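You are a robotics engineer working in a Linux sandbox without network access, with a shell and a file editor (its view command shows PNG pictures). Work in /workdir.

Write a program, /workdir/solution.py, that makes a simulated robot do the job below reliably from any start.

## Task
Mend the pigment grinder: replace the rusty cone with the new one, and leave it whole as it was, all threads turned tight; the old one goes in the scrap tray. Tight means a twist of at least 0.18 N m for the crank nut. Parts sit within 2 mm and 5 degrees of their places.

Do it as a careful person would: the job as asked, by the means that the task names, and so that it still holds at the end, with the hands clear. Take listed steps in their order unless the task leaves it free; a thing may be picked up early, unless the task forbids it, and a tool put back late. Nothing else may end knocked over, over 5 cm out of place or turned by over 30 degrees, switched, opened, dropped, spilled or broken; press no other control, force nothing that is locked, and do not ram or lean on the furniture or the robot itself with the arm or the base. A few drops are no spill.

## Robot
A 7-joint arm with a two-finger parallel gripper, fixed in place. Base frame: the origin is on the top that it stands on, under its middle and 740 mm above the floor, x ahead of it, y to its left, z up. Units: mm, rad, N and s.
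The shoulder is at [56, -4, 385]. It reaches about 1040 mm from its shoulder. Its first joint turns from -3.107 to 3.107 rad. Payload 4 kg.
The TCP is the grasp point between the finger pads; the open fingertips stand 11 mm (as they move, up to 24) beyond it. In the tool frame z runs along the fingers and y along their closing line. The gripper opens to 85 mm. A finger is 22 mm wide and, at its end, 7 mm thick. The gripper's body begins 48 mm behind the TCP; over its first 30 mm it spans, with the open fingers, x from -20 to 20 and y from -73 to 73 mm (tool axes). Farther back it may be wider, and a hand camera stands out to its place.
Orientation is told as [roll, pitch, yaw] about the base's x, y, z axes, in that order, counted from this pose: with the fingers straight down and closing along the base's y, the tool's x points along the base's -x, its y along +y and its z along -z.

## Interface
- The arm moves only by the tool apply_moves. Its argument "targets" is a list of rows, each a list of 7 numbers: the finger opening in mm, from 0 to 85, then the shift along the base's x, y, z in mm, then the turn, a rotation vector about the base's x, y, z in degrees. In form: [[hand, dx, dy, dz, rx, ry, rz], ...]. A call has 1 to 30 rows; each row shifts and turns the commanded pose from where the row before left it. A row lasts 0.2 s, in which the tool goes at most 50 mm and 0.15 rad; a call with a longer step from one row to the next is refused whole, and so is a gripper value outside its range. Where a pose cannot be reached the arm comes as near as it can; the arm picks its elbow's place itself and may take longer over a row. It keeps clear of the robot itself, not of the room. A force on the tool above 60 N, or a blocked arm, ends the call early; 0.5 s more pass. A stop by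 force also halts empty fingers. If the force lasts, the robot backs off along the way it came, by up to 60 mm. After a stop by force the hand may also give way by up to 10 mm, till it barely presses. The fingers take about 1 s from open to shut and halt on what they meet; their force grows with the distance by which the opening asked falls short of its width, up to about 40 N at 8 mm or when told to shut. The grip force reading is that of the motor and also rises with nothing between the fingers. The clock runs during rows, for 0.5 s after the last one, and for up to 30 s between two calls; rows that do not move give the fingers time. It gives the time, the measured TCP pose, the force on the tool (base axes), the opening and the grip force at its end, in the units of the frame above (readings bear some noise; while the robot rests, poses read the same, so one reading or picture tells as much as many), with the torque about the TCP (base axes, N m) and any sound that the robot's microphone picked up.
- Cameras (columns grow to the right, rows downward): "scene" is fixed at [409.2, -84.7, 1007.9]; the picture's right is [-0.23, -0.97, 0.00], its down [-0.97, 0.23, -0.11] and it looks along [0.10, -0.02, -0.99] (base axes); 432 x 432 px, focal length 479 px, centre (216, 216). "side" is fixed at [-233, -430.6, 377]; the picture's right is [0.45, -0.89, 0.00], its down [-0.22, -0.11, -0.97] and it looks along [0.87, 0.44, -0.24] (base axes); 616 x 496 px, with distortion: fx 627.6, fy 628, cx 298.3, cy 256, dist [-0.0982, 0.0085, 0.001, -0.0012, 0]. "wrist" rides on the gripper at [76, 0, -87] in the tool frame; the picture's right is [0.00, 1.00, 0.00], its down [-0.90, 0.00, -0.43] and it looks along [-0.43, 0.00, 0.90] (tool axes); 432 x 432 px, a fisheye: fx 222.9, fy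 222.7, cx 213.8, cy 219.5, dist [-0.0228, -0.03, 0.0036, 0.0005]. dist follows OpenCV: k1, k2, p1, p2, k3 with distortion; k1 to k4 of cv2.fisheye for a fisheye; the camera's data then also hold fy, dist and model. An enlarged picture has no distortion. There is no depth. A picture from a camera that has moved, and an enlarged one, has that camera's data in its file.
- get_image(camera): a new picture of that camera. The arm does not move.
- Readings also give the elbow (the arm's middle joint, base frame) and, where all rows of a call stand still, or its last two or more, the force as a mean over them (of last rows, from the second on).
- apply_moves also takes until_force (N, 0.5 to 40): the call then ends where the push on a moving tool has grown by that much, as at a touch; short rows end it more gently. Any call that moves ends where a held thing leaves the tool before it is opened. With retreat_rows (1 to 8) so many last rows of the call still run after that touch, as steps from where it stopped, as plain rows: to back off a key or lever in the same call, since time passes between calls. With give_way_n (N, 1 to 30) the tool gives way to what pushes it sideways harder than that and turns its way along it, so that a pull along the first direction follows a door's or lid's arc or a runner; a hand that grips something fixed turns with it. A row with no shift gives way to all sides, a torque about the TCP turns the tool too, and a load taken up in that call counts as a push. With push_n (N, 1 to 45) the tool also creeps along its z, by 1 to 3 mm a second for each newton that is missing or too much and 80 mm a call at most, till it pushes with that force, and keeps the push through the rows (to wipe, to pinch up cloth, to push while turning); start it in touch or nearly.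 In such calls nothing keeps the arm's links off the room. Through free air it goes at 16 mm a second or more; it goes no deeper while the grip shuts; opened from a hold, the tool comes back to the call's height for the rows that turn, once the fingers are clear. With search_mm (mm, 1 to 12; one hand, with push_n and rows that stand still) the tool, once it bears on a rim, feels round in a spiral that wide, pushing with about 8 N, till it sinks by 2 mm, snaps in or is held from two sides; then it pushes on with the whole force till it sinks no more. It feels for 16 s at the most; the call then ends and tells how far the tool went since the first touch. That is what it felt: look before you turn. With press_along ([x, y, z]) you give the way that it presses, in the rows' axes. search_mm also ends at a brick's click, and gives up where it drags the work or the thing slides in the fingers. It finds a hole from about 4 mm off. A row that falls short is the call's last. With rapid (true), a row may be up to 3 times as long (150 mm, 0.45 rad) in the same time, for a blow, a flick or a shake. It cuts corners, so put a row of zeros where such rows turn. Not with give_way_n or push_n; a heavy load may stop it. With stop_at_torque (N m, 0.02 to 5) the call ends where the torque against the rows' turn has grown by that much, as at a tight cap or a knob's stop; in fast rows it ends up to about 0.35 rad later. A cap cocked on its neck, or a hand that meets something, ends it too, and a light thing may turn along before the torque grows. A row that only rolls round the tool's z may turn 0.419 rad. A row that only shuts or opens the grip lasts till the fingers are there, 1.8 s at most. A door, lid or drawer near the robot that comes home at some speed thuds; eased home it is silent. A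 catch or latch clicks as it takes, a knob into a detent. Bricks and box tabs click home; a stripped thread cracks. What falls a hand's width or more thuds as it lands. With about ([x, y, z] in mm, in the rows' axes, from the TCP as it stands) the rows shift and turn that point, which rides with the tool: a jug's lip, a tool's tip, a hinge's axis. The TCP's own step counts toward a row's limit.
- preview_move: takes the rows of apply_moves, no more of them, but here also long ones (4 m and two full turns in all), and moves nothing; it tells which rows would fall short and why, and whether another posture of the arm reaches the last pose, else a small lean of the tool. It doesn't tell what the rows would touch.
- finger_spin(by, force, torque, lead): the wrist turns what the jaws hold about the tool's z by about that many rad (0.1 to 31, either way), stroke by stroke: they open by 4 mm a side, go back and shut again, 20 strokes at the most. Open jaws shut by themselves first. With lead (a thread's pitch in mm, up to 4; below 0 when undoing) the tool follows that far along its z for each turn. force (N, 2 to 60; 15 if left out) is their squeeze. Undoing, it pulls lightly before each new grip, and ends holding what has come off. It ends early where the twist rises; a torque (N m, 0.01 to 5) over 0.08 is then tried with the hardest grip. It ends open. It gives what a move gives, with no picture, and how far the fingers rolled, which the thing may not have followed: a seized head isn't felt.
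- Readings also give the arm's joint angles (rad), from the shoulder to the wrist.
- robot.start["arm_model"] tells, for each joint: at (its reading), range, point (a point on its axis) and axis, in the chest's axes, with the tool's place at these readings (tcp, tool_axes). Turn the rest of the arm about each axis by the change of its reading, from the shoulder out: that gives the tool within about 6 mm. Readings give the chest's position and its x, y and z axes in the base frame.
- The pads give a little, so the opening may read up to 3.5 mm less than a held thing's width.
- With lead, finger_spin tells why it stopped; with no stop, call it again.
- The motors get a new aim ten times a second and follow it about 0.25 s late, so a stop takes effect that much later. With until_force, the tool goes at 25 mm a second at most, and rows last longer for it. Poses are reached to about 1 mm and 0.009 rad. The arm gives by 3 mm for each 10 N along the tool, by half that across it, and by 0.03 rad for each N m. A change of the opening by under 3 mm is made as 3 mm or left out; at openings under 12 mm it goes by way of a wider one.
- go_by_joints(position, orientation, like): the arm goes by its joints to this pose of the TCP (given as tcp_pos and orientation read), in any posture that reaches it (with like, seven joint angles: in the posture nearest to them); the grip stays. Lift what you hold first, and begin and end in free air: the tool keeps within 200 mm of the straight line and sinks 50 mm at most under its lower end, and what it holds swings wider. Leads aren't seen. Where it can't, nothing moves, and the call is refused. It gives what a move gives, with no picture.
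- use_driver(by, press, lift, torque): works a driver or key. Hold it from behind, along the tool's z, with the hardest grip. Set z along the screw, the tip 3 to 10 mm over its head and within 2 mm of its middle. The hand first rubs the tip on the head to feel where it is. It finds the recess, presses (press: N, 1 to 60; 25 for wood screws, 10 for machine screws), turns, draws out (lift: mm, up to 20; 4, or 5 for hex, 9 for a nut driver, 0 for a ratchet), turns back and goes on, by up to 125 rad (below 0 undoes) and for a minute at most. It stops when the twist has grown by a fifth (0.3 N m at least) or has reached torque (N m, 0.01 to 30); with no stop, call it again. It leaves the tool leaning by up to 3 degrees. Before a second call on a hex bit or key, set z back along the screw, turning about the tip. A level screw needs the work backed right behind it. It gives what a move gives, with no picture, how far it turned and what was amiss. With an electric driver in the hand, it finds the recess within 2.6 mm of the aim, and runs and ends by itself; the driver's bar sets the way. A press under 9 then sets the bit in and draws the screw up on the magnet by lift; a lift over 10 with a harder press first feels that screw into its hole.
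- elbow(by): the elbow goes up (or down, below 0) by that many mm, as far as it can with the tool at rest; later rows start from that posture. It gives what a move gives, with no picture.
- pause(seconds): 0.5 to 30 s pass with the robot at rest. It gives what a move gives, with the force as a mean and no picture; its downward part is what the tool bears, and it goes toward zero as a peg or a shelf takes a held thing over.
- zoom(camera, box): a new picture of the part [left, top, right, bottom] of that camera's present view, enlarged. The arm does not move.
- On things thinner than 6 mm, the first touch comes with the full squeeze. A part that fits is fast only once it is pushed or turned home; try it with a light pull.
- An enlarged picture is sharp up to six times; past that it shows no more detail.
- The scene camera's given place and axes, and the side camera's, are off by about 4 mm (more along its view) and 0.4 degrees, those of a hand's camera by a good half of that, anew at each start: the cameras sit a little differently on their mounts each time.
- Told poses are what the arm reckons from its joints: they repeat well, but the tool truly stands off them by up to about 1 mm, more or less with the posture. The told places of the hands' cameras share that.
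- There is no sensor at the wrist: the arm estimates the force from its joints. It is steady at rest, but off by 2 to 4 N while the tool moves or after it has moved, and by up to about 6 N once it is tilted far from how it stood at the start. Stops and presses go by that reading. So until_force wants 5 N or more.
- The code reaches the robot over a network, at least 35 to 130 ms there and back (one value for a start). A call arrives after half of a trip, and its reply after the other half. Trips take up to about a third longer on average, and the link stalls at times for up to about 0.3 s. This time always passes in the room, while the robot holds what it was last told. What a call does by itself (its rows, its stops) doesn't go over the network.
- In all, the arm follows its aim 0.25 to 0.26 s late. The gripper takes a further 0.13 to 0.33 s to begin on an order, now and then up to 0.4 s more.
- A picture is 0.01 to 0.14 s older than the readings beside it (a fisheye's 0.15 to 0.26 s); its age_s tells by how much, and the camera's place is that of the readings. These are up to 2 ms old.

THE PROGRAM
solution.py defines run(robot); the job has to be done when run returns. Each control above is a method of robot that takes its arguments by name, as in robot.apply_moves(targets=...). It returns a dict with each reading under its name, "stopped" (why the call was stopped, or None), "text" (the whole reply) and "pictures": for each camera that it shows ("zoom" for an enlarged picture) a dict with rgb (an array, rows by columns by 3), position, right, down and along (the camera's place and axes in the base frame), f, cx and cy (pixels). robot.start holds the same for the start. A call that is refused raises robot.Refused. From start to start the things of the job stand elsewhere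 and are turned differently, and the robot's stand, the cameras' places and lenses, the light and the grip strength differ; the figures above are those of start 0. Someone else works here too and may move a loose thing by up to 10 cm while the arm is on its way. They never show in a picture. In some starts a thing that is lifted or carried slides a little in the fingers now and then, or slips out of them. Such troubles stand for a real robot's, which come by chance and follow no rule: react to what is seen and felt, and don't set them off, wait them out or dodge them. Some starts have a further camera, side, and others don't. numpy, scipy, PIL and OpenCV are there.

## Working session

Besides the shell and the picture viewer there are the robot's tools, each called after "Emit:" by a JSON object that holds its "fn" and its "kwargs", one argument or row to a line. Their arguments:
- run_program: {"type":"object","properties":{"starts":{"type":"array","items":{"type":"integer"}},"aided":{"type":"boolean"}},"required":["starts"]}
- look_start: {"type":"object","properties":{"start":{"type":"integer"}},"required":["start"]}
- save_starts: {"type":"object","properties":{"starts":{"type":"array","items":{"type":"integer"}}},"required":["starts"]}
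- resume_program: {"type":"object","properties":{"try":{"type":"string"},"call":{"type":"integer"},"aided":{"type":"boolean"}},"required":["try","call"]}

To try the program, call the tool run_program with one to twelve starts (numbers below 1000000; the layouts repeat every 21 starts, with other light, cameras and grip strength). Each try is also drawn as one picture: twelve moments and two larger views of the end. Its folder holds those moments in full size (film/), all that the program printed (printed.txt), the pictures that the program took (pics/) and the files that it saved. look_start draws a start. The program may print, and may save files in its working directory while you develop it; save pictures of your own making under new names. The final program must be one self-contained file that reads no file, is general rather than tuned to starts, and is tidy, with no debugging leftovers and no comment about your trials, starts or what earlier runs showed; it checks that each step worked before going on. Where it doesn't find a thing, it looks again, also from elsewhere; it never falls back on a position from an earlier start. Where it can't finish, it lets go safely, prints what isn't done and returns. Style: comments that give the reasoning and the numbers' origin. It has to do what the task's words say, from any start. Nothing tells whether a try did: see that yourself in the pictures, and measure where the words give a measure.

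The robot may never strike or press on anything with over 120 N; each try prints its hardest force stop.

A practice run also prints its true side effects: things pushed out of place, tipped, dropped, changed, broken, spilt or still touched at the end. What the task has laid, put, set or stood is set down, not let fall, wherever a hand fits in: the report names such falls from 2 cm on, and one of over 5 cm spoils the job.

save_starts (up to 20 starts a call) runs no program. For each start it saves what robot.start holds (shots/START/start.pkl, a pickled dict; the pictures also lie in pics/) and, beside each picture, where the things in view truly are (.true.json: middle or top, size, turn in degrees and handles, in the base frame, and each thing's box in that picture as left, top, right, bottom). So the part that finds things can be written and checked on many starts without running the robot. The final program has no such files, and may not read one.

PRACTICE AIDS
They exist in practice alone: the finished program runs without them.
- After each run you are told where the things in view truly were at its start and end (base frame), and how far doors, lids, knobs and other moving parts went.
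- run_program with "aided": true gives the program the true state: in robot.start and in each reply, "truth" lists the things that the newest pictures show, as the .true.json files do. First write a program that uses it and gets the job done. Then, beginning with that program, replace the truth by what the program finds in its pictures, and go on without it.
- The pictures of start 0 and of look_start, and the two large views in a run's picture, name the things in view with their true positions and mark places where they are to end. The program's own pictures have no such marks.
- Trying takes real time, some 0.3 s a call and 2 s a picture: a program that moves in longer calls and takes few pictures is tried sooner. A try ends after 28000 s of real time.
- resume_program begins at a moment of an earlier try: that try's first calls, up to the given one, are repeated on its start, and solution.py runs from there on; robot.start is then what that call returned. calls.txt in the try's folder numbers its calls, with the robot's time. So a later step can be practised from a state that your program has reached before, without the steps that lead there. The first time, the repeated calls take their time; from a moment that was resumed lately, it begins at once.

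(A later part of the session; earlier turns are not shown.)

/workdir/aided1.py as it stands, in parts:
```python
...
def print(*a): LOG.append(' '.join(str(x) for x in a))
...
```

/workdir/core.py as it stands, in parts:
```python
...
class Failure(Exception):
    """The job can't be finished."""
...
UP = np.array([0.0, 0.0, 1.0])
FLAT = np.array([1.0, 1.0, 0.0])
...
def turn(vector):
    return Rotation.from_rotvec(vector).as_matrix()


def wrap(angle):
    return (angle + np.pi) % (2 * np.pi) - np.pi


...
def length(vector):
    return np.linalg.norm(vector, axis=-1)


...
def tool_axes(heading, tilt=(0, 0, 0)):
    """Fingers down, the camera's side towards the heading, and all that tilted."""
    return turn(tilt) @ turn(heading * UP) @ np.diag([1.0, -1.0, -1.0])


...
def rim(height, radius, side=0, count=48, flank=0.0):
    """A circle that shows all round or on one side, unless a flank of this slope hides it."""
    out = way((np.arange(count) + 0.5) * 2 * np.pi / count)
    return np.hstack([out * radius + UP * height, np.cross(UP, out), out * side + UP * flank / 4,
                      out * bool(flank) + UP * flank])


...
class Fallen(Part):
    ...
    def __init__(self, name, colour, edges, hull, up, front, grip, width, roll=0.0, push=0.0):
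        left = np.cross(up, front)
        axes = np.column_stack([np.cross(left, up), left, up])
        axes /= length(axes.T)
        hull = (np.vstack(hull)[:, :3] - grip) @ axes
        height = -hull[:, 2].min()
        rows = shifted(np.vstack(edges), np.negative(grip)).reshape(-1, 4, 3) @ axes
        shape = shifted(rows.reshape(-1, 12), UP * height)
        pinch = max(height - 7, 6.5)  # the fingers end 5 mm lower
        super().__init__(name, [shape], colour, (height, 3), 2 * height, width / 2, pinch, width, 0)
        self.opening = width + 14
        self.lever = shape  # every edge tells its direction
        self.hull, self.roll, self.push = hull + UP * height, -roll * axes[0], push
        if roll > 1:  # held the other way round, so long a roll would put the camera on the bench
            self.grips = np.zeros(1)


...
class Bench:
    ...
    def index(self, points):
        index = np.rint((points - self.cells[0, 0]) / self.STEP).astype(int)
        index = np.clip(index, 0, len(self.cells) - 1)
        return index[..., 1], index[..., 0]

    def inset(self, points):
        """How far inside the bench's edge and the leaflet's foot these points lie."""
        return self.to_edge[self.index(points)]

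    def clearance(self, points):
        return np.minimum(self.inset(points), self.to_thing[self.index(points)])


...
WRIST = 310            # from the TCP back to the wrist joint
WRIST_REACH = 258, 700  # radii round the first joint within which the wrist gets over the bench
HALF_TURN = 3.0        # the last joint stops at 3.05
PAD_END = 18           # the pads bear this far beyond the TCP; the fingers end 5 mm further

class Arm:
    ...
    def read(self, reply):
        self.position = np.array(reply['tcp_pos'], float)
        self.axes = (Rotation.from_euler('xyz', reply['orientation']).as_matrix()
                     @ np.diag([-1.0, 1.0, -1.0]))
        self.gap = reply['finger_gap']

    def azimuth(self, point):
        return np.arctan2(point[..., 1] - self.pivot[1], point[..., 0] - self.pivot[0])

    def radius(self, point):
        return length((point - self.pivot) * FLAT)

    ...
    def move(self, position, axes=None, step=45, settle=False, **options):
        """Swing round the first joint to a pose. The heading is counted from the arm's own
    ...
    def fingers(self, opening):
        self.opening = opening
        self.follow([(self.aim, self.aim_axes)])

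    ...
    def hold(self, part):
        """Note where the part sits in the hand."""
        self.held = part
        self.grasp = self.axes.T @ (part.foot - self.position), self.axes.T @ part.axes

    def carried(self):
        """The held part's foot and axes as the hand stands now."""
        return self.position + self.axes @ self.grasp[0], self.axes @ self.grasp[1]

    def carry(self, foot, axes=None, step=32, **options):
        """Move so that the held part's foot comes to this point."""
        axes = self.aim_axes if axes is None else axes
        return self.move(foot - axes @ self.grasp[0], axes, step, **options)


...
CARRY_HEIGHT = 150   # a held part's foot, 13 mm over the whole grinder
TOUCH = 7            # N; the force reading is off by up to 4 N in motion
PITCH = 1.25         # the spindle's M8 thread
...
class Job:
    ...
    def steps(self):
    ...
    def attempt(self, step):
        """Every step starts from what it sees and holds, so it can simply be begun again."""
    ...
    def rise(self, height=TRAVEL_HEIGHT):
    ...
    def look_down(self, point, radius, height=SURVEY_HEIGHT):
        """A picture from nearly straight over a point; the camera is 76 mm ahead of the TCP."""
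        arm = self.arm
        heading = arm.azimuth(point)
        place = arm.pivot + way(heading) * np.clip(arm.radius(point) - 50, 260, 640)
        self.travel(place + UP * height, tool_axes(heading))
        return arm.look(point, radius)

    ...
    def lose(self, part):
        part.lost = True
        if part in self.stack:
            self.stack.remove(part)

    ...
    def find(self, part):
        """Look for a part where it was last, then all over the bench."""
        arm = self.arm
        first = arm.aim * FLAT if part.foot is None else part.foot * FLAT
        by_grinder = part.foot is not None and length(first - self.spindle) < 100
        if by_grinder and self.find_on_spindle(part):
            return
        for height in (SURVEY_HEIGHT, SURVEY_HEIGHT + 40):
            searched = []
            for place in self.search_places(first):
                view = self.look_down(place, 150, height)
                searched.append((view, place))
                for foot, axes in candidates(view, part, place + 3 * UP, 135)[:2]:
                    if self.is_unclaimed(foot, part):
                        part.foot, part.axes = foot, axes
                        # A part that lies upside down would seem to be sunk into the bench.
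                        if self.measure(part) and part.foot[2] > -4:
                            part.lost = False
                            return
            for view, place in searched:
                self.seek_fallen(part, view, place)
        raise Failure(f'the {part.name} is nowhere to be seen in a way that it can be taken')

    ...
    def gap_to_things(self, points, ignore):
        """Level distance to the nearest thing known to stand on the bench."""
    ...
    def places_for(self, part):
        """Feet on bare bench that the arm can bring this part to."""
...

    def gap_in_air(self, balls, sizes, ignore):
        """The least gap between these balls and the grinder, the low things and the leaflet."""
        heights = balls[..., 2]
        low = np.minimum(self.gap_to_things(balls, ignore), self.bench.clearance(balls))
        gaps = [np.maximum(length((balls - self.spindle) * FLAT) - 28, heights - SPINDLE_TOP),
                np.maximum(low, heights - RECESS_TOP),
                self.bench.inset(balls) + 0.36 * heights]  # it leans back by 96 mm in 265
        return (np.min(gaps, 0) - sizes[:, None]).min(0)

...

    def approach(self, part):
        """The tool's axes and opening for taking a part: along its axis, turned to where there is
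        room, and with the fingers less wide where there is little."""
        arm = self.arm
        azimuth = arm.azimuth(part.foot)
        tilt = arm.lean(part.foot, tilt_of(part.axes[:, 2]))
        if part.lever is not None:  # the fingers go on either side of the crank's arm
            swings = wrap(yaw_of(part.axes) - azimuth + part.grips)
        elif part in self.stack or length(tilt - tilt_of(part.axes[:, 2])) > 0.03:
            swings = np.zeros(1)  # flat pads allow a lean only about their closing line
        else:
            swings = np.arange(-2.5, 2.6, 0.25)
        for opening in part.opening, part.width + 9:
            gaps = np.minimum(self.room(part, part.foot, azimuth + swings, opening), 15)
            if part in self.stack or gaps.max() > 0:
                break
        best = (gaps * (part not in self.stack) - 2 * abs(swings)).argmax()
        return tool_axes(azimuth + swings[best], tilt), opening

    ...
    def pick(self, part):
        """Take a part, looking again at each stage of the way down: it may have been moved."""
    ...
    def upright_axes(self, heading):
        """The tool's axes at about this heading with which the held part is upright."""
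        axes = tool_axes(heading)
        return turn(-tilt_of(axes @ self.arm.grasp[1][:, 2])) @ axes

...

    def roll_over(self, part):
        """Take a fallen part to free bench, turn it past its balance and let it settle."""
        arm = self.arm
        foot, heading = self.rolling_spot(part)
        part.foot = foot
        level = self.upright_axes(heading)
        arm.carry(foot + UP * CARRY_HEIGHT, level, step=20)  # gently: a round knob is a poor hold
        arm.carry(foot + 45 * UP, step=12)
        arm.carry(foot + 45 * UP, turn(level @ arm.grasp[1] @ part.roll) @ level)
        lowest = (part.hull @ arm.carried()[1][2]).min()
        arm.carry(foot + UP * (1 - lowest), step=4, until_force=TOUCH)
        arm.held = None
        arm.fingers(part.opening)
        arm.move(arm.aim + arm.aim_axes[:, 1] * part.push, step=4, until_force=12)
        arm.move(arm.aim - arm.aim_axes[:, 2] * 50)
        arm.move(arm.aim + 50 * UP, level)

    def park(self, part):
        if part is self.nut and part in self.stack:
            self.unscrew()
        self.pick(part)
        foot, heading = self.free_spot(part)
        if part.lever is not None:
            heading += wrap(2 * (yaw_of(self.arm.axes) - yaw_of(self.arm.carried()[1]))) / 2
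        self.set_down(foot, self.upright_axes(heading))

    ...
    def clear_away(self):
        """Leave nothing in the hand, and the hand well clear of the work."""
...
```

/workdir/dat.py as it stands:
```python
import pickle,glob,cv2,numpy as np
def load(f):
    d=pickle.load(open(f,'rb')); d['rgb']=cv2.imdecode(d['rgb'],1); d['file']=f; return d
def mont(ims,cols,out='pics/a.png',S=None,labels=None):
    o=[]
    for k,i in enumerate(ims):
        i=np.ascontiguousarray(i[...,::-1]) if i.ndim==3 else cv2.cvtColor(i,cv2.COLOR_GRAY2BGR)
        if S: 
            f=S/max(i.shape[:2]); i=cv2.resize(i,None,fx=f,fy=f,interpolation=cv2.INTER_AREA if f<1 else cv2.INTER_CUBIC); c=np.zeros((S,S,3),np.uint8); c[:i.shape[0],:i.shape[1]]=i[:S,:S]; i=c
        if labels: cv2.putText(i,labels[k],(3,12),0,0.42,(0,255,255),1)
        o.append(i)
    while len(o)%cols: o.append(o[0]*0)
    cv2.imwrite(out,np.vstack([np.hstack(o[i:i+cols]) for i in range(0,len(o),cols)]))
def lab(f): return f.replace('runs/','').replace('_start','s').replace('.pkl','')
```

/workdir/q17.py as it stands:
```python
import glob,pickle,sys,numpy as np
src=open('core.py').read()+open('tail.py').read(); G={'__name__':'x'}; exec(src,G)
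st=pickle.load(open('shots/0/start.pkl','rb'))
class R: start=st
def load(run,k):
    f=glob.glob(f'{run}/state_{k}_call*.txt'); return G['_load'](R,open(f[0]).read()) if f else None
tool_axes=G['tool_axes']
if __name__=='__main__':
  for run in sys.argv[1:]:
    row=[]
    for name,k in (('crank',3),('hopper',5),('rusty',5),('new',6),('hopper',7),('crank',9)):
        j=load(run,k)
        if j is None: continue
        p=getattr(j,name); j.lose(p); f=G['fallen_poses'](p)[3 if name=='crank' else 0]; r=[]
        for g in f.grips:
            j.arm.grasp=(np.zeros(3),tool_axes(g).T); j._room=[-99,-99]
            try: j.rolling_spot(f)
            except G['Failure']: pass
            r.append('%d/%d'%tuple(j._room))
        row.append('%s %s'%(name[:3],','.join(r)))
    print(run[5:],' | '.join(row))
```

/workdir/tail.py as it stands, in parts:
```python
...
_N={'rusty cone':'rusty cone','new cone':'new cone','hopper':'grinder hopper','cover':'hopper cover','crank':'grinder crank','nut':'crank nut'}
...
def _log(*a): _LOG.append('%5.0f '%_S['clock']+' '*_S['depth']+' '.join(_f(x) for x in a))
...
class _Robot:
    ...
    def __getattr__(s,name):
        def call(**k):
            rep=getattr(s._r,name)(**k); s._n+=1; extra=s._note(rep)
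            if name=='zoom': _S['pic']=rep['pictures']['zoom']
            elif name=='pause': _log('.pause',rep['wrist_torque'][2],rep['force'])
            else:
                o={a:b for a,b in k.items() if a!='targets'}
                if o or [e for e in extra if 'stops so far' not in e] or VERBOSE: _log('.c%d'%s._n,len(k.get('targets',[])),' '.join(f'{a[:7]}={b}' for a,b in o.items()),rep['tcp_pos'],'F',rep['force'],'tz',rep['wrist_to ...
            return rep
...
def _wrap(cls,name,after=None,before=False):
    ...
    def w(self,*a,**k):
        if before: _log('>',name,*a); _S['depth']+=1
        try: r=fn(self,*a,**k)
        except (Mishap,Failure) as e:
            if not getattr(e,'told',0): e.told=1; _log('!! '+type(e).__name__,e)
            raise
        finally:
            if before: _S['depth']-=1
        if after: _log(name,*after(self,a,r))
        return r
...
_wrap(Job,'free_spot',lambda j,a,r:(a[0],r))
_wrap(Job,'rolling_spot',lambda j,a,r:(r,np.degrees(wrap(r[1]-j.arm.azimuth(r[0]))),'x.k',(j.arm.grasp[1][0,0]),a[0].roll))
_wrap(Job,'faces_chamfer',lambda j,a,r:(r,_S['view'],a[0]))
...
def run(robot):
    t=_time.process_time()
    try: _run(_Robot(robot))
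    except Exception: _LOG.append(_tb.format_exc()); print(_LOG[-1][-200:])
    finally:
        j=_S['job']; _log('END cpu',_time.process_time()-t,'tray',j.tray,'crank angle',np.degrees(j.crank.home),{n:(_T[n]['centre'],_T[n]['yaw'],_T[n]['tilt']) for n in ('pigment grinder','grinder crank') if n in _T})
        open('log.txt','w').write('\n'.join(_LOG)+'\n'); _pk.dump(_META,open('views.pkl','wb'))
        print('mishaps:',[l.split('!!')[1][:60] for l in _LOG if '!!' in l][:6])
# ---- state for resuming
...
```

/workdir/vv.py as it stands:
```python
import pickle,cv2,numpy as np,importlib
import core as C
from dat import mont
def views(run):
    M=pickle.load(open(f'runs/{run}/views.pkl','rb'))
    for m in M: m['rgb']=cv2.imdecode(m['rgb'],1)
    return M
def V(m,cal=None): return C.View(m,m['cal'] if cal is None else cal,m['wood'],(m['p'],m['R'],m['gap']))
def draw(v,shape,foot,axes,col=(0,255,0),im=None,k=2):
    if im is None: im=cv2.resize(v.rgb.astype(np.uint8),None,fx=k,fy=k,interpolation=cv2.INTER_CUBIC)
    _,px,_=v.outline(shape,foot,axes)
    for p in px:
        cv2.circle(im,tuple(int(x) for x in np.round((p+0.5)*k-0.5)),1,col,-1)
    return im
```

```bash
cd /workdir; python - <<'E'
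s=open('core.py').read()
def rep(a,b):
    global s
    assert s.count(a)==1,(s.count(a),a)
    s=s.replace(a,b)
a=s.index("    def gap_in_air(self, balls"); b=s.index("    def approach(self, part):")
s=s[:a]+'''    def gap_in_air(self, points, ignore):
        """How far these points keep from the spindle, from the low things and from the leaflet."""
        heights = points[..., 2]
        low = np.minimum(self.gap_to_things(points, ignore), self.bench.clearance(points))
        return np.min([np.maximum(length((points - self.spindle) * FLAT) - 28, heights - 135),
                       np.maximum(low, heights - self.hopper.top),
                       self.bench.inset(points) + 0.36 * heights], 0)  # it leans back 96 in 265

    def rolling_spot(self, part):
        """The foot and heading at which the hand has room to lean over with a fallen part."""
        arm, feet = self.arm, self.places_for(part)
        # Balls (x, y, z from the pads' ends, radius) for fingers, knuckles, camera, body and wrist.
        reach = part.opening / 2 + part.push + 4
        hand = np.array([(0, reach, 0, 12), (0, -reach, 0, 12), (0, 50, -70, 24), (0, -50, -70, 24),
                         (76, 0, -105, 35), *((0, 0, -z, 46) for z in (120, 190, 260)),
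                         (0, 0, -WRIST - PAD_END, 70)])
        headings, room = np.arange(0, 2 * np.pi, 0.2), []
        for heading in headings:
            held = tool_axes(heading) @ arm.grasp[1]
            roll = turn(held @ part.roll)
            balls = feet + (hand[:, :3] @ (roll @ tool_axes(heading)).T + UP * part.pinch)[:, None]
            hull = feet + (part.hull[::12] @ (roll @ held).T * FLAT)[:, None]
            wrist = arm.radius(balls[-1])
            swing = abs(wrap(heading - arm.azimuth(feet)))  # the lean adds to the last joint's
            room.append(np.min([*self.gap_in_air(balls, part) - hand[:, 3:],
                                *self.gap_in_air(hull, part) - 5, 100 * (1.8 - swing),
                                wrist - WRIST_REACH[0], WRIST_REACH[1] - wrist], 0))
        self._room=[np.max(room),0]
        if np.max(room) < 0:
            raise Failure(f'there is no room on the bench to stand the {part.name} up')
        merit = np.minimum(room, 25) - 0.02 * length(feet - self.spindle)
        heading, foot = np.unravel_index(merit.argmax(), merit.shape)
        return feet[foot], headings[heading]

'''+s[b:]
rep("HALF_TURN = 3.0        # the last joint stops at 3.05\n","")
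open('core.py','w').write(s)
E
sed -i "s#r.append('%d/%d'%tuple(j._room))#r.append('%d'%j._room[0])#" q17.py
time python q17.py runs/021_* runs/022_start{42,46,48,51,52,55,56,57,60,61} runs/039_start20 2>&1 | tail -30
```

```text
021_start24 cra 0,0 | hop 0,0 | rus -8 | new -3 | hop 10,3 | cra 25,7
021_start26 cra 27,27 | hop 10,0 | rus -9 | new -9 | hop 10,0 | cra 27,27
021_start27 cra 6,1 | hop 4,2 | rus -4 | new -4 | hop 4,2 | cra 6,1
021_start28 cra 16,1 | hop 10,0 | rus -8 | new 5 | hop 16,1 | cra 25,6
021_start29 cra 8,3 | hop 10,0 | rus -6 | new 19 | hop 35,16 | cra 47,45
021_start32 cra 29,22 | hop 10,9 | rus -5 | new -5 | hop 10,10 | cra 29,22
021_start33 cra 9,6 | hop 10,0 | rus 0 | new 24 | hop 41,38 | cra 46,45
021_start34 cra 9,-1 | hop 11,0 | rus 0 | new 20 | hop 43,43 | cra 47,44
021_start37 cra 19,12 | hop 10,6 | rus -5 | new 20 | hop 46,36 | cra 52,47
021_start38 cra 34,12 | hop 28,10 | rus -3 | new -3 | hop 28,10 | cra 32,29
021_start39 cra 11,11 | hop 11,5 | rus -10 | new -8 | hop 11,5 | cra 12,11
021_start40 cra 5,5 | hop 10,0 | rus -4 | new 16 | hop 32,6 | cra 45,40
022_start42 cra 12,8 | hop 10,0 | rus -5 | new -5 | hop 12,0 | cra 12,8
022_start46 cra 21,9 | hop 3,0 | rus -11 | new 0 | hop 27,12 | cra 21,9
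022_start48 cra 2,1 | hop 10,1 | rus -12 | new -12 | hop 10,1 | cra 3,1
022_start51 cra 0,-11 | hop 10,8 | rus -13 | new -2 | hop 26,19 | cra 12,7
022_start52 cra 0,1 | hop 10,7 | rus -11 | new 1 | hop 10,7 | cra 23,16
022_start55 cra 0,-1 | hop 10,0 | rus -9 | new 8 | hop 33,29 | cra 26,17
022_start56 cra 24,7 | hop 9,0 | rus -3 | new -3 | hop 10,0 | cra 24,7
022_start57 cra 3,0 | hop 10,4 | rus -13 | new -13 | hop 10,4 | cra 9,0
022_start60 cra 11,4 | hop 10,2 | rus 0 | new -1 | hop 10,2 | cra 11,4
022_start61 cra 0,0 | hop 12,6 | rus -6 | new 8 | hop 25,26 | cra 20,13
039_start20 cra 33,9 | hop 10,3 | rus -6 | new -6 | hop 10,3 | cra 31,9
real	3m34.405s
user	3m31.524s
sys	0m0.375s
```

```bash
cd /workdir; python - <<'E'
s=open('core.py').read()
def rep(a,b):
    global s
    assert s.count(a)==1,(s.count(a),a)
    s=s.replace(a,b)
rep("""            balls = feet + (hand[:, :3] @ (roll @ tool_axes(heading)).T + UP * part.pinch)[:, None]
            hull = feet + (part.hull[::12] @ (roll @ held).T * FLAT)[:, None]
""","""            balls = feet + (hand[:, :3] @ (roll @ tool_axes(heading)).T + UP * part.pinch)[:, None]
            hull = feet + ((part.hull[::12] - UP * part.pinch) @ (roll @ held).T * FLAT)[:, None]
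""")
rep("""        self._room=[np.max(room),0]
        if np.max(room) < 0:
""","""        self._room=[np.max(room),0]
        if np.max(room) < -15:  # the discs round the things on the bench are that generous
""")
a=s.index("    def roll_over(self, part):"); b=s.index("    def park(self, part):")
s=s[:a]+'''    def roll_over(self, part):
        """Take a fallen part to free bench, turn it past its balance and let it settle."""
        arm = self.arm
        foot, heading = self.rolling_spot(part)
        part.foot = foot
        level = self.upright_axes(heading)
        leaning = turn(level @ arm.grasp[1] @ part.roll) @ level
        # The hand leans and rights itself high up. Low down the wrist is nearly straight, so the
        # arm would swing its elbow out instead. It goes gently: a round knob is a poor hold.
        arm.carry(foot + UP * CARRY_HEIGHT, level, step=20)
        for height, axes in (LEAN_HEIGHT, level), (LEAN_HEIGHT, leaning), (75, leaning):
            arm.move(foot + UP * height - axes[:, 2] * PAD_END, axes, step=20)
        at, axes = arm.carried()
        arm.move(arm.aim - UP * (at[2] + (part.hull @ axes[2]).min() - 1), step=4, until_force=TOUCH)
        arm.held = None
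        arm.fingers(part.opening)
        arm.move(arm.aim + arm.aim_axes[:, 1] * part.push, step=4, until_force=12)
        arm.move(arm.aim - arm.aim_axes[:, 2] * 50)
        self.rise(LEAN_HEIGHT)
        arm.move(arm.aim, level)

'''+s[b:]
rep("TOUCH = 7 ","LEAN_HEIGHT = 280    # from here up the wrist is bent by 0.8 and more\nTOUCH = 7 ")
rep("pinch = max(height - 7, 6.5)","pinch = max(height - 7, 5.5)")
rep('''        """Look for a part where it was last, then all over the bench."""
        arm = self.arm
''','''        """Look for a part where it was last, then all over the bench."""
        arm = self.arm
        if arm.held:  # standing it up was cut short
            self.clear_away()
''')
open('core.py','w').write(s)
t=open('tail.py').read()
t=t.replace("a[0].roll))","a[0].roll,'room',j._room[0]))")
t=t.replace("rep=getattr(s._r,name)(**k); s._n+=1;","rep=getattr(s._r,name)(**k); s._n+=1; _S['q']=rep.get('joint angles');")
t=t.replace("_log('>',name,*a);","_log('>',name,*a,'q',_S.get('q') and [_S['q'][i] for i in (2,4,5,6)]);")
open('tail.py','w').write(t)
E
cat > x_lay.py <<'E'
def _run(robot):
    j=Job(robot); a=j.arm; out=[]; steps=j.steps()
    def tt(p): t=_T[_N[p.name]]; return 't%d'%t['tilt']
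    def lay(p,roll,drop):
        j.attempt(lambda: j.pick(p))
        p.push=0; p.roll=a.grasp[1][1]*0.9 if p is not j.crank else a.grasp[1][0]*0.9
        p.hull=np.vstack([rim(0,p.radius+8)[:,:3],rim(p.top,p.radius+8)[:,:3]]+([p.lever[:,:3]] if p is j.crank else []))
        foot,heading=j.rolling_spot(p); level=j.upright_axes(heading); lean=turn(level@a.grasp[1]@p.roll*roll/0.9)@level
        a.carry(foot+UP*CARRY_HEIGHT,level)
        for h,ax in (280,level),(280,lean),(drop,lean): a.move(foot+UP*h-ax[:,2]*PAD_END,ax)
        a.held=None; a.fingers(80); j.rise(280); a.move(a.aim,level)
        p.foot=foot; j.lose(p); j.look_down(foot,200); out.append('| %s laid %s'%(p.name[:3],tt(p))); _log('LAID',_T[_N[p.name]])
    def test(p,n,*how):
        for _ in range(n):
            try: lay(p,*how)
            except (Mishap,Failure) as e: out.append('| nolay %s'%e); return
            j.attempt(lambda: j.find(p)); out.append('-> '+tt(p))
    try:
        for k,(name,step) in enumerate(steps[:7]):
            if k==2: test(j.crank,1,1.15,80)
            if k==4: test(j.hopper,1,1.15,70)
            if k==5: test(j.rusty,1,1.3,100)
            if k==6: test(j.new,1,1.3,100)
            j.attempt(step)
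    except Failure as e: out.append('FAIL %s'%e)
    print(' '.join(out))
    j.attempt(j.clear_away)
E
sed -i "s/print('mishaps:',\[l.split('!!')\[1\]\[:60\] for l in _LOG if '!!' in l\]\[:6\])/print('mishaps:',[l.split('!!')[1][8:50] for l in _LOG if '!! Mis' in l or 'MOVED grinder leaflet' in l][:6], 'leant' in ''.join(_LOG))/" tail.py
cat core.py tail.py x_lay.py > solution.py; python -c "import solution"
```

```text
(no output)
```

Emit:
{"fn": "run_program", "kwargs": {
  "starts": [1,2,4,7,9,12],
  "aided": true
}}

```text
start 1: the program ran to its end; ended at 500 s after 192 calls; force stops 0; side effects: hm crank on the floor; picture: runs/043_start1/film.png
truly, at the start (base frame, mm): pigment grinder middle [459.0, -146.0, 65.0], turned 31.0 degrees; new cone middle [226.0, -43.0, 25.0], turned 154.0 degrees; grinder hopper middle [459.0, -146.0, 68.0], turned 31.0 degrees; hopper cover middle [459.0, -146.0, 95.0], turned 31.0 degrees; grinder crank middle [484.0, -131.0, 121.0], turned 31.0 degrees; crank nut middle [459.0, -146.0, 128.0], turned 31.0 degrees; scrap top [666.0, -54.0, 4.0], turned 8.0 degrees; letter r block middle [150.0, -182.0, 12.0], turned -14.0 degrees
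truly, at the end (base frame, mm): pigment grinder middle [459.0, -146.0, 65.0], turned 31.0 degrees; new cone middle [226.0, -43.0, 25.0], turned 154.0 degrees; grinder hopper middle [459.0, -146.0, 68.0], turned 31.0 degrees; hopper cover middle [459.0, -146.0, 95.0], turned 31.0 degrees; grinder crank middle [494.0, 1032.0, -725.0], turned -146.0 degrees; crank nut middle [337.0, -39.0, 9.0], turned 65.0 degrees; scrap top [666.0, -54.0, 4.0], turned 8.0 degrees; grinder leaflet middle [423.0, 132.0, 133.0], turned 0.0 degrees; scrap tray middle [666.0, -54.0, 13.0], turned 8.0 degrees
truly, parts that move: white flat box right back ear turns from 90 (shut) to 0 (open) degrees: 0 at the start, 0 to 0 on the way, 0 at the end; white flat box right lid wing turns from 90 (shut) to 0 (open) degrees: 0 at the start, 0 to 0 on the way, 0 at the end; white flat box right side turns from 90 (shut) to 0 (open) degrees: 0 at the start, 0 to 0 on the way, 0 at the end; white flat box right front ear turns from 90 (shut) to 0 (open) degrees: -0 at the start, -0 to -0 on the way, -0 at the end; white flat box back wall turns from 90 (shut) to 0 (open) degrees: -0 at the start, -0 to -0 on the way, -0 at the end; white flat box lid turns from 90 (shut) to 0 (open) degrees: 0 at the start, 0 to 0 on the way, 0 at the end; white flat box front wall turns from 90 (shut) to 0 (open) degrees: -0 at the start, -0 to -0 on the way, -0 at the end; white flat box wall top turns from 90 (shut) to 0 (open) degrees: -0 at the start, -0 to -0 on the way, -0 at the end
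| cra laid t0 FAIL the crank is nowhere to be seen in a way that it can be taken
mishaps: [] False

start 2: the program ran to its end; ended at 338 s after 157 calls; force stops 0; side effects: none; picture: runs/043_start2/film.png
truly, at the start (base frame, mm): pigment grinder middle [236.0, 490.0, 65.0], turned 128.0 degrees; new cone middle [153.0, 269.0, 23.0], turned 107.0 degrees; grinder hopper middle [236.0, 490.0, 68.0], turned 128.0 degrees; hopper cover middle [236.0, 490.0, 95.0], turned 128.0 degrees; grinder crank middle [218.0, 513.0, 121.0], turned 128.0 degrees; crank nut middle [236.0, 490.0, 128.0], turned 128.0 degrees; scrap top [149.0, 738.0, 4.0], turned 88.0 degrees; grinder leaflet middle [-32.0, 460.0, 133.0], turned 90.0 degrees; letter r block middle [282.0, 200.0, 12.0], turned 76.0 degrees; spares board middle [124.0, 223.0, 9.0], turned 86.0 degrees; scrap tray middle [149.0, 738.0, 13.0], turned 88.0 degrees
truly, at the end (base frame, mm): pigment grinder middle [235.0, 489.0, 65.0], turned 128.0 degrees; new cone middle [153.0, 269.0, 23.0], turned 107.0 degrees; grinder hopper middle [235.0, 489.0, 68.0], turned 128.0 degrees; hopper cover middle [235.0, 489.0, 95.0], turned 128.0 degrees; grinder crank middle [148.0, 686.0, 17.0], turned -48.0 degrees; crank nut middle [276.0, 607.0, 9.0], turned 136.0 degrees; scrap top [149.0, 739.0, 4.0], turned 88.0 degrees; scrap tray middle [149.0, 739.0, 13.0], turned 88.0 degrees; grinder leaflet middle [-32.0, 460.0, 133.0], turned 90.0 degrees
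truly, parts that move: white flat box right back ear turns from 90 (shut) to 0 (open) degrees: 0 at the start, 0 to 0 on the way, 0 at the end; white flat box right side turns from 90 (shut) to 0 (open) degrees: 0 at the start, 0 to 0 on the way, 0 at the end; white flat box right lid wing turns from 90 (shut) to 0 (open) degrees: 0 at the start, 0 to 0 on the way, 0 at the end; white flat box back wall turns from 90 (shut) to 0 (open) degrees: -0 at the start, -0 to -0 on the way, -0 at the end; white flat box right front ear turns from 90 (shut) to 0 (open) degrees: -0 at the start, -0 to -0 on the way, -0 at the end; white flat box front wall turns from 90 (shut) to 0 (open) degrees: -0 at the start, -0 to -0 on the way, -0 at the end; white flat box inner wall turns from 90 (shut) to 0 (open) degrees: -0 at the start, -0 to -0 on the way, -0 at the end; white flat box lid turns from 90 (shut) to 0 (open) degrees: 0 at the start, 0 to 0 on the way, 0 at the end
| cra laid t175 FAIL the crank lies where the hand can't get at it
mishaps: [] False

start 4: the program ran to its end; ended at 964 s after 429 calls; force stops 0; side effects: none; picture: runs/043_start4/film.png
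truly, at the start (base frame, mm): pigment grinder middle [467.0, -96.0, 65.0], turned 20.0 degrees; new cone middle [255.0, -72.0, 22.0], turned -33.0 degrees; grinder hopper middle [467.0, -96.0, 68.0], turned 20.0 degrees; hopper cover middle [467.0, -96.0, 95.0], turned 20.0 degrees; grinder crank middle [494.0, -86.0, 121.0], turned 20.0 degrees; crank nut middle [467.0, -96.0, 128.0], turned 20.0 degrees; scrap top [664.0, -56.0, 4.0], turned -18.0 degrees; letter r block middle [150.0, -182.0, 12.0], turned -14.0 degrees
truly, at the end (base frame, mm): pigment grinder middle [467.0, -96.0, 65.0], turned 20.0 degrees; new cone middle [359.0, 32.0, 20.0], turned -11.0 degrees; grinder hopper middle [334.0, -168.0, 22.0], turned -86.0 degrees; hopper cover middle [713.0, -186.0, 11.0], turned 16.0 degrees; grinder crank middle [717.0, 88.0, 15.0], turned 7.0 degrees; crank nut middle [565.0, -173.0, 9.0], turned 28.0 degrees; rusty cone middle [663.0, -57.0, 21.0], turned -163.0 degrees; scrap top [664.0, -56.0, 4.0], turned -18.0 degrees; grinder leaflet middle [409.0, 144.0, 133.0], turned 1.0 degrees; scrap tray middle [664.0, -56.0, 13.0], turned -18.0 degrees
| cra laid t0 -> t0 | hop laid t0 -> t0 | rus laid t109 -> t0 | new laid t92 FAIL the new cone is nowhere to be seen in a way that it can be taken
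mishaps: ['rinder leaflet (410.00 132.00 133.00) 0.00', "the crank isn't where it was", 'rinder leaflet (410.00 136.00 133.00) 0.00', 'the rusty cone had fallen over'] False

start 7: the program ran to its end; ended at 394 s after 190 calls; force stops 0; side effects: none; picture: runs/043_start7/film.png
truly, at the start (base frame, mm): pigment grinder middle [487.0, -92.0, 65.0], turned -20.0 degrees; new cone middle [242.0, -45.0, 25.0], turned -151.0 degrees; grinder hopper middle [487.0, -92.0, 68.0], turned -20.0 degrees; hopper cover middle [487.0, -92.0, 95.0], turned -20.0 degrees; grinder crank middle [514.0, -102.0, 121.0], turned -20.0 degrees; crank nut middle [487.0, -92.0, 128.0], turned -20.0 degrees; scrap top [678.0, -1.0, 4.0], turned 15.0 degrees; letter r block middle [150.0, -182.0, 12.0], turned -14.0 degrees
truly, at the end (base frame, mm): pigment grinder middle [486.0, -92.0, 65.0], turned -20.0 degrees; new cone middle [242.0, -45.0, 25.0], turned -151.0 degrees; grinder hopper middle [486.0, -92.0, 68.0], turned -20.0 degrees; hopper cover middle [486.0, -92.0, 95.0], turned -20.0 degrees; grinder crank middle [562.0, 22.0, 11.0], turned -24.0 degrees; crank nut middle [638.0, -164.0, 9.0], turned 12.0 degrees; scrap top [678.0, -1.0, 4.0], turned 15.0 degrees; grinder leaflet middle [378.0, 140.0, 133.0], turned 0.0 degrees; scrap tray middle [678.0, -1.0, 13.0], turned 15.0 degrees
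truly, parts that move: white flat box right back ear turns from 90 (shut) to 0 (open) degrees: 0 at the start, 0 to 0 on the way, 0 at the end; white flat box right lid wing turns from 90 (shut) to 0 (open) degrees: 0 at the start, 0 to 0 on the way, 0 at the end; white flat box right side turns from 90 (shut) to 0 (open) degrees: 0 at the start, 0 to 0 on the way, 0 at the end; watercolour tin lid turns from 0 (shut) to 112 (open) degrees: 112 at the start, 112 to 112 on the way, 112 at the end
| cra laid t84 FAIL the crank lies where the hand can't get at it
mishaps: ['the nut slipped out of the fingers'] False

start 9: the program ran to its end; ended at 345 s after 160 calls; force stops 0; side effects: none; picture: runs/043_start9/film.png
truly, at the start (base frame, mm): pigment grinder middle [353.0, 379.0, 65.0], turned 50.0 degrees; new cone middle [174.0, 240.0, 25.0], turned -136.0 degrees; grinder hopper middle [353.0, 379.0, 68.0], turned 50.0 degrees; hopper cover middle [353.0, 379.0, 95.0], turned 50.0 degrees; grinder crank middle [372.0, 401.0, 121.0], turned 50.0 degrees; crank nut middle [353.0, 379.0, 128.0], turned 50.0 degrees; scrap top [435.0, 499.0, 4.0], turned 54.0 degrees; etching paper middle [-113.0, 552.0, 110.0], its own corners [[7.0, 566.0, 110.0], [-99.0, 672.0, 110.0], [-233.0, 537.0, 110.0], [-127.0, 431.0, 110.0]], 100% lying open; grinder leaflet middle [143.0, 476.0, 133.0], turned 45.0 degrees; etching paper middle [-247.0, 686.0, 110.0], its own corners [[-127.0, 700.0, 110.0], [-233.0, 806.0, 110.0], [-368.0, 672.0, 110.0], [-262.0, 566.0, 110.0]], 100% lying open; paper box middle [-250.0, 528.0, 30.0], turned 135.0 degrees; proof book middle [-339.0, 354.0, 120.0], turned 143.0 degrees
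truly, at the end (base frame, mm): pigment grinder middle [353.0, 379.0, 65.0], turned 50.0 degrees; new cone middle [174.0, 240.0, 25.0], turned -136.0 degrees; grinder hopper middle [353.0, 379.0, 68.0], turned 50.0 degrees; hopper cover middle [353.0, 379.0, 95.0], turned 50.0 degrees; grinder crank middle [312.0, 298.0, 8.0], turned -25.0 degrees; crank nut middle [569.0, 456.0, 9.0], turned 50.0 degrees; scrap top [435.0, 499.0, 4.0], turned 54.0 degrees; grinder leaflet middle [143.0, 476.0, 133.0], turned 45.0 degrees; spares board middle [134.0, 239.0, 9.0], turned 33.0 degrees; letter r block middle [199.0, 83.0, 12.0], turned 31.0 degrees; scrap tray middle [435.0, 499.0, 13.0], turned 54.0 degrees
truly, parts that move: white flat box right back ear turns from 90 (shut) to 0 (open) degrees: 0 at the start, 0 to 0 on the way, 0 at the end; white flat box right lid wing turns from 90 (shut) to 0 (open) degrees: 0 at the start, 0 to 0 on the way, 0 at the end; white flat box right side turns from 90 (shut) to 0 (open) degrees: 0 at the start, 0 to 0 on the way, 0 at the end; white flat box right front ear turns from 90 (shut) to 0 (open) degrees: -0 at the start, -0 to -0 on the way, -0 at the end; watercolour tin lid turns from 0 (shut) to 112 (open) degrees: 112 at the start, 112 to 112 on the way, 112 at the end
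| cra laid t166 FAIL the crank lies where the hand can't get at it
mishaps: [] False

start 12: the program ran to its end; ended at 998 s after 377 calls; force stops 0; side effects: none; picture: runs/043_start12/film.png
truly, at the start (base frame, mm): pigment grinder middle [224.0, 481.0, 65.0], turned 135.0 degrees; new cone middle [177.0, 274.0, 23.0], turned -125.0 degrees; grinder hopper middle [224.0, 481.0, 68.0], turned 135.0 degrees; hopper cover middle [224.0, 481.0, 95.0], turned 135.0 degrees; grinder crank middle [203.0, 502.0, 121.0], turned 135.0 degrees; crank nut middle [224.0, 481.0, 128.0], turned 135.0 degrees; scrap top [154.0, 738.0, 4.0], turned 79.0 degrees; letter r block middle [282.0, 200.0, 12.0], turned 76.0 degrees; spares board middle [136.0, 227.0, 9.0], turned 95.0 degrees
truly, at the end (base frame, mm): pigment grinder middle [224.0, 481.0, 65.0], turned 135.0 degrees; new cone middle [178.0, 274.0, 23.0], turned -125.0 degrees; grinder hopper middle [258.0, 608.0, 22.0], turned 134.0 degrees; hopper cover middle [290.0, 289.0, 11.0], turned 118.0 degrees; grinder crank middle [131.0, 595.0, 15.0], turned 84.0 degrees; crank nut middle [270.0, 350.0, 9.0], turned 134.0 degrees; rusty cone middle [329.0, 645.0, 15.0], turned -46.0 degrees; scrap top [154.0, 739.0, 4.0], turned 79.0 degrees; scrap tray middle [154.0, 739.0, 13.0], turned 79.0 degrees
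| cra laid t84 -> t0 | nolay the arm was blocked | rus laid t109 FAIL the rusty cone lies where the hand can't get at it
mishaps: ['the crank had fallen over', 'rinder leaflet (-31.00 448.00 133.00) 89.0', 'rinder leaflet (-34.00 449.00 133.00) 90.0', 'the rusty cone had fallen over'] True
```

```bash
cd /workdir; cp core_v5.py solution.py; for s in 4 12; do echo == $s; grep -n -E "MOVED grinder leaflet|leant" -B2 runs/043_start$s/log.txt | head -24 | cut -c1-230; done; echo; grep -A14 "LAID.*new cone" runs/043_start4/log.txt | cut -c1-200;  grep -A22 "LAID.*rusty" runs/043_start12/log.txt | cut -c1-200; python - <<'E'
from vv import *
ims=[];labs=[]
for s in (2,7,9,12):
    M=views('043_start%d'%s); ims.append(M[-1]['rgb']); labs.append(str(s))
M=views('043_start4'); k=[i for i,m in enumerate(M) if m['truth']['new cone']['tilt']>60]; ims+= [M[k[0]]['rgb'],M[k[1]]['rgb']]; labs+=['4','4']
mont(ims,3,'pics/a.png',S=480,labels=labs)
E
```

```text
== 4
46-  242  .c150 8 until_f=12 (454.80 21.80 59.80) F (-0.90 1.00 0.90) tz -0.10 gap 30.90 
47-  242  sight crank True v31 0.90 [456.2 20.6 0.5] R(0.0,0.0,y-5.0) err[-0.6 -0.9 0.5] ttilt 0 tyaw -5.0
48:  244  !! MOVED grinder leaflet (410.00 132.00 133.00) 0.00 -> (410.00 136.00 133.00) 0.00 0
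--
54-  252  .c159 8 until_f=12 (455.70 20.60 59.70) F (-1.40 2.20 -0.40) tz -0.10 gap 30.90 
55-  252  sight crank True v34 0.91 [456.2 20.4 0.5] R(0.0,0.0,y-4.8) err[-0.6 -1.2 0.5] ttilt 0 tyaw -5.0
56:  254  !! MOVED grinder leaflet (410.00 136.00 133.00) 0.00 -> (409.00 141.00 133.00) 1.00 0
== 12
94-  474 .c239 18 until_f=15 (225.10 481.20 182.50) F (0.80 0.30 -2.40) tz -0.29 gap 56.20 
95-  474 rolling_spot ([200.4 606.7 0.0] 6.00) -93.20 x.k 0.32 [0.9 -0.3 -0.0] room 5.51
96:  483 .c244 5  (184.20 628.40 168.40) F (-1.50 -0.20 0.10) tz -0.10 gap 56.20 the wrist leant on something, up to 57 N | hardest press of base, trunk or arm so far: 55 N | stopped in row 5: the arm was blocked (hand on somethin
97-  483 > park hopper q (0.44 0.56 1.71 -2.10)
98-  483  free_spot hopper ([260.4 606.7 0.0] 1.25)
99:  485  .c245 1  (183.50 628.90 186.80) F (-2.30 0.30 -2.10) tz -0.10 gap 56.20 the wrist leant on something, up to 5 N | hardest press of base, trunk or arm so far: 55 N
--
195-  860   .c343 8  (286.30 621.40 289.70) F (-2.00 1.20 -1.20) tz -0.15 gap 38.20 hardest press of base, trunk or arm so far: 55 N
196-  862   .c344 11  (287.20 620.80 84.50) F (-2.70 1.00 0.80) tz 0.07 gap 38.20 hardest press of base, trunk or arm so far: 55 N
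197:  865   !! MOVED grinder leaflet (-31.00 448.00 133.00) 89.00 -> (-34.00 449.00 133.00) 90.00 0
198:  865   .c345 16 until_f=7 (287.30 621.10 56.40) F (0.50 1.20 1.50) tz -0.09 gap 38.20 the wrist leant on something, up to 9 N | hardest press of base, trunk or arm so far: 55 N
--
200-  866   .c346 1  (286.20 620.90 56.30) F (-0.50 1.10 1.90) tz -0.09 gap 53.60 hardest press of base, trunk or arm so far: 55 N
201-  867   .c347 1 until_f=12 (286.20 621.00 56.40) F (-0.40 1.10 2.00) tz -0.08 gap 53.60 hardest press of base, trunk or arm so far: 55 N
202:  869   !! MOVED grinder leaflet (-34.00 449.00 133.00) 90.00 -> (-50.00 453.00 133.00) 94.00 0

  652 LAID {'name': 'new cone', 'centre': [359.0, 32.0, 20.0], 'size': [40.0, 40.0, 34.0], 'yaw': -11.0, 'tilt': 92, 'foot_top_z': [-9.0, 48.0]}
  652 > find new cone q None
  800  fallen  v97 0.53 ([355.9 20.7 0.0] R(0.0,0.0,y82.7) [-0.0 -1.1 -0.0] 12.57) ((359.00 32.00 20.00) 92)
  809  fallen  v112 None None ((359.00 32.00 20.00) 92)
  809  fallen  v98 None None ((359.00 32.00 20.00) 92)
  809  fallen  v99 None None ((359.00 32.00 20.00) 92)
  809  fallen  v100 None None ((359.00 32.00 20.00) 92)
  809  fallen  v101 None None ((359.00 32.00 20.00) 92)
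  809  fallen  v102 None None ((359.00 32.00 20.00) 92)
  809  fallen  v103 None None ((359.00 32.00 20.00) 92)
  809  fallen  v104 None None ((359.00 32.00 20.00) 92)
  809  fallen  v105 None None ((359.00 32.00 20.00) 92)
  809  fallen  v106 None None ((359.00 32.00 20.00) 92)
  809  fallen  v107 None None ((359.00 32.00 20.00) 92)
  809  fallen  v108 None None ((359.00 32.00 20.00) 92)
  534 LAID {'name': 'rusty cone', 'centre': [98.0, 616.0, 16.0], 'size': [40.0, 40.0, 34.0], 'yaw': 99.0, 'tilt': 109, 'foot_top_z': [-13.0, 44.0]}
  534 > find rusty cone q None
  535  .c278 3  (105.20 450.20 340.00) F (-0.40 1.00 0.00) tz -0.20 gap 80.30 hardest press of base, trunk or arm so far: 55 N
  548  .c280 6  (242.70 451.50 340.40) F (-0.30 -0.20 1.80) tz -0.22 gap 80.30 hardest press of base, trunk or arm so far: 55 N
  560  .c282 8  (113.20 630.20 340.20) F (0.10 -0.50 1.20) tz -0.24 gap 80.30 hardest press of base, trunk or arm so far: 55 N
  572  .c284 11  (129.50 261.20 339.60) F (-1.60 0.20 0.50) tz -0.11 gap 80.30 hardest press of base, trunk or arm so far: 55 N
  581  .c286 11  (253.80 610.50 340.30) F (-1.10 -0.90 -0.30) tz -0.20 gap 80.30 hardest press of base, trunk or arm so far: 55 N
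  593  .c288 11  (261.10 270.50 340.20) F (1.60 0.50 0.70) tz -0.18 gap 80.30 hardest press of base, trunk or arm so far: 55 N
  603  .c290 16  (-30.00 634.70 339.60) F (-1.50 0.00 1.50) tz -0.05 gap 80.30 hardest press of base, trunk or arm so far: 55 N
  615  .c292 12  (89.30 259.00 339.80) F (-0.10 0.90 0.80) tz -0.09 gap 80.30 hardest press of base, trunk or arm so far: 55 N
  626  .c294 11  (95.40 640.20 339.80) F (-1.60 -0.40 0.60) tz -0.01 gap 80.30 hardest press of base, trunk or arm so far: 55 N
  638  .c296 18  (272.30 150.60 340.00) F (-0.80 0.60 2.30) tz -0.23 gap 80.30 hardest press of base, trunk or arm so far: 55 N
  652  .c298 23  (-182.90 593.80 339.60) F (0.30 0.10 0.60) tz -0.07 gap 80.30 hardest press of base, trunk or arm so far: 55 N
  666  .c300 28  (308.20 76.40 340.00) F (-0.20 -0.30 1.00) tz -0.12 gap 80.30 hardest press of base, trunk or arm so far: 55 N
  675  .c302 4  (319.20 17.80 339.70) F (0.10 1.40 1.10) tz -0.13 gap 80.30 hardest press of base, trunk or arm so far: 55 N
  675  fallen  v68 None None ((98.00 616.00 16.00) 109)
  675  fallen  v69 None None ((98.00 616.00 16.00) 109)
  675  fallen  v70 0.60 ([108.9 619.6 0.0] R(0.0,0.0,y-169.2) [-0.0 -1.1 -0.0] 12.57) ((98.00 616.00 16.00) 109)
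  690  .c304 22  (95.70 568.80 339.50) F (-0.60 -0.90 1.00) tz -0.15 gap 80.30 hardest press of base, trunk or arm so far: 55 N
  690  fallen  v81 None None ((98.00 616.00 16.00) 109)
  690  fallen  v71 None None ((98.00 616.00 16.00) 109)
  690  fallen  v72 None None ((98.00 616.00 16.00) 109)
  690  fallen  v73 None None ((98.00 616.00 16.00) 109)
```

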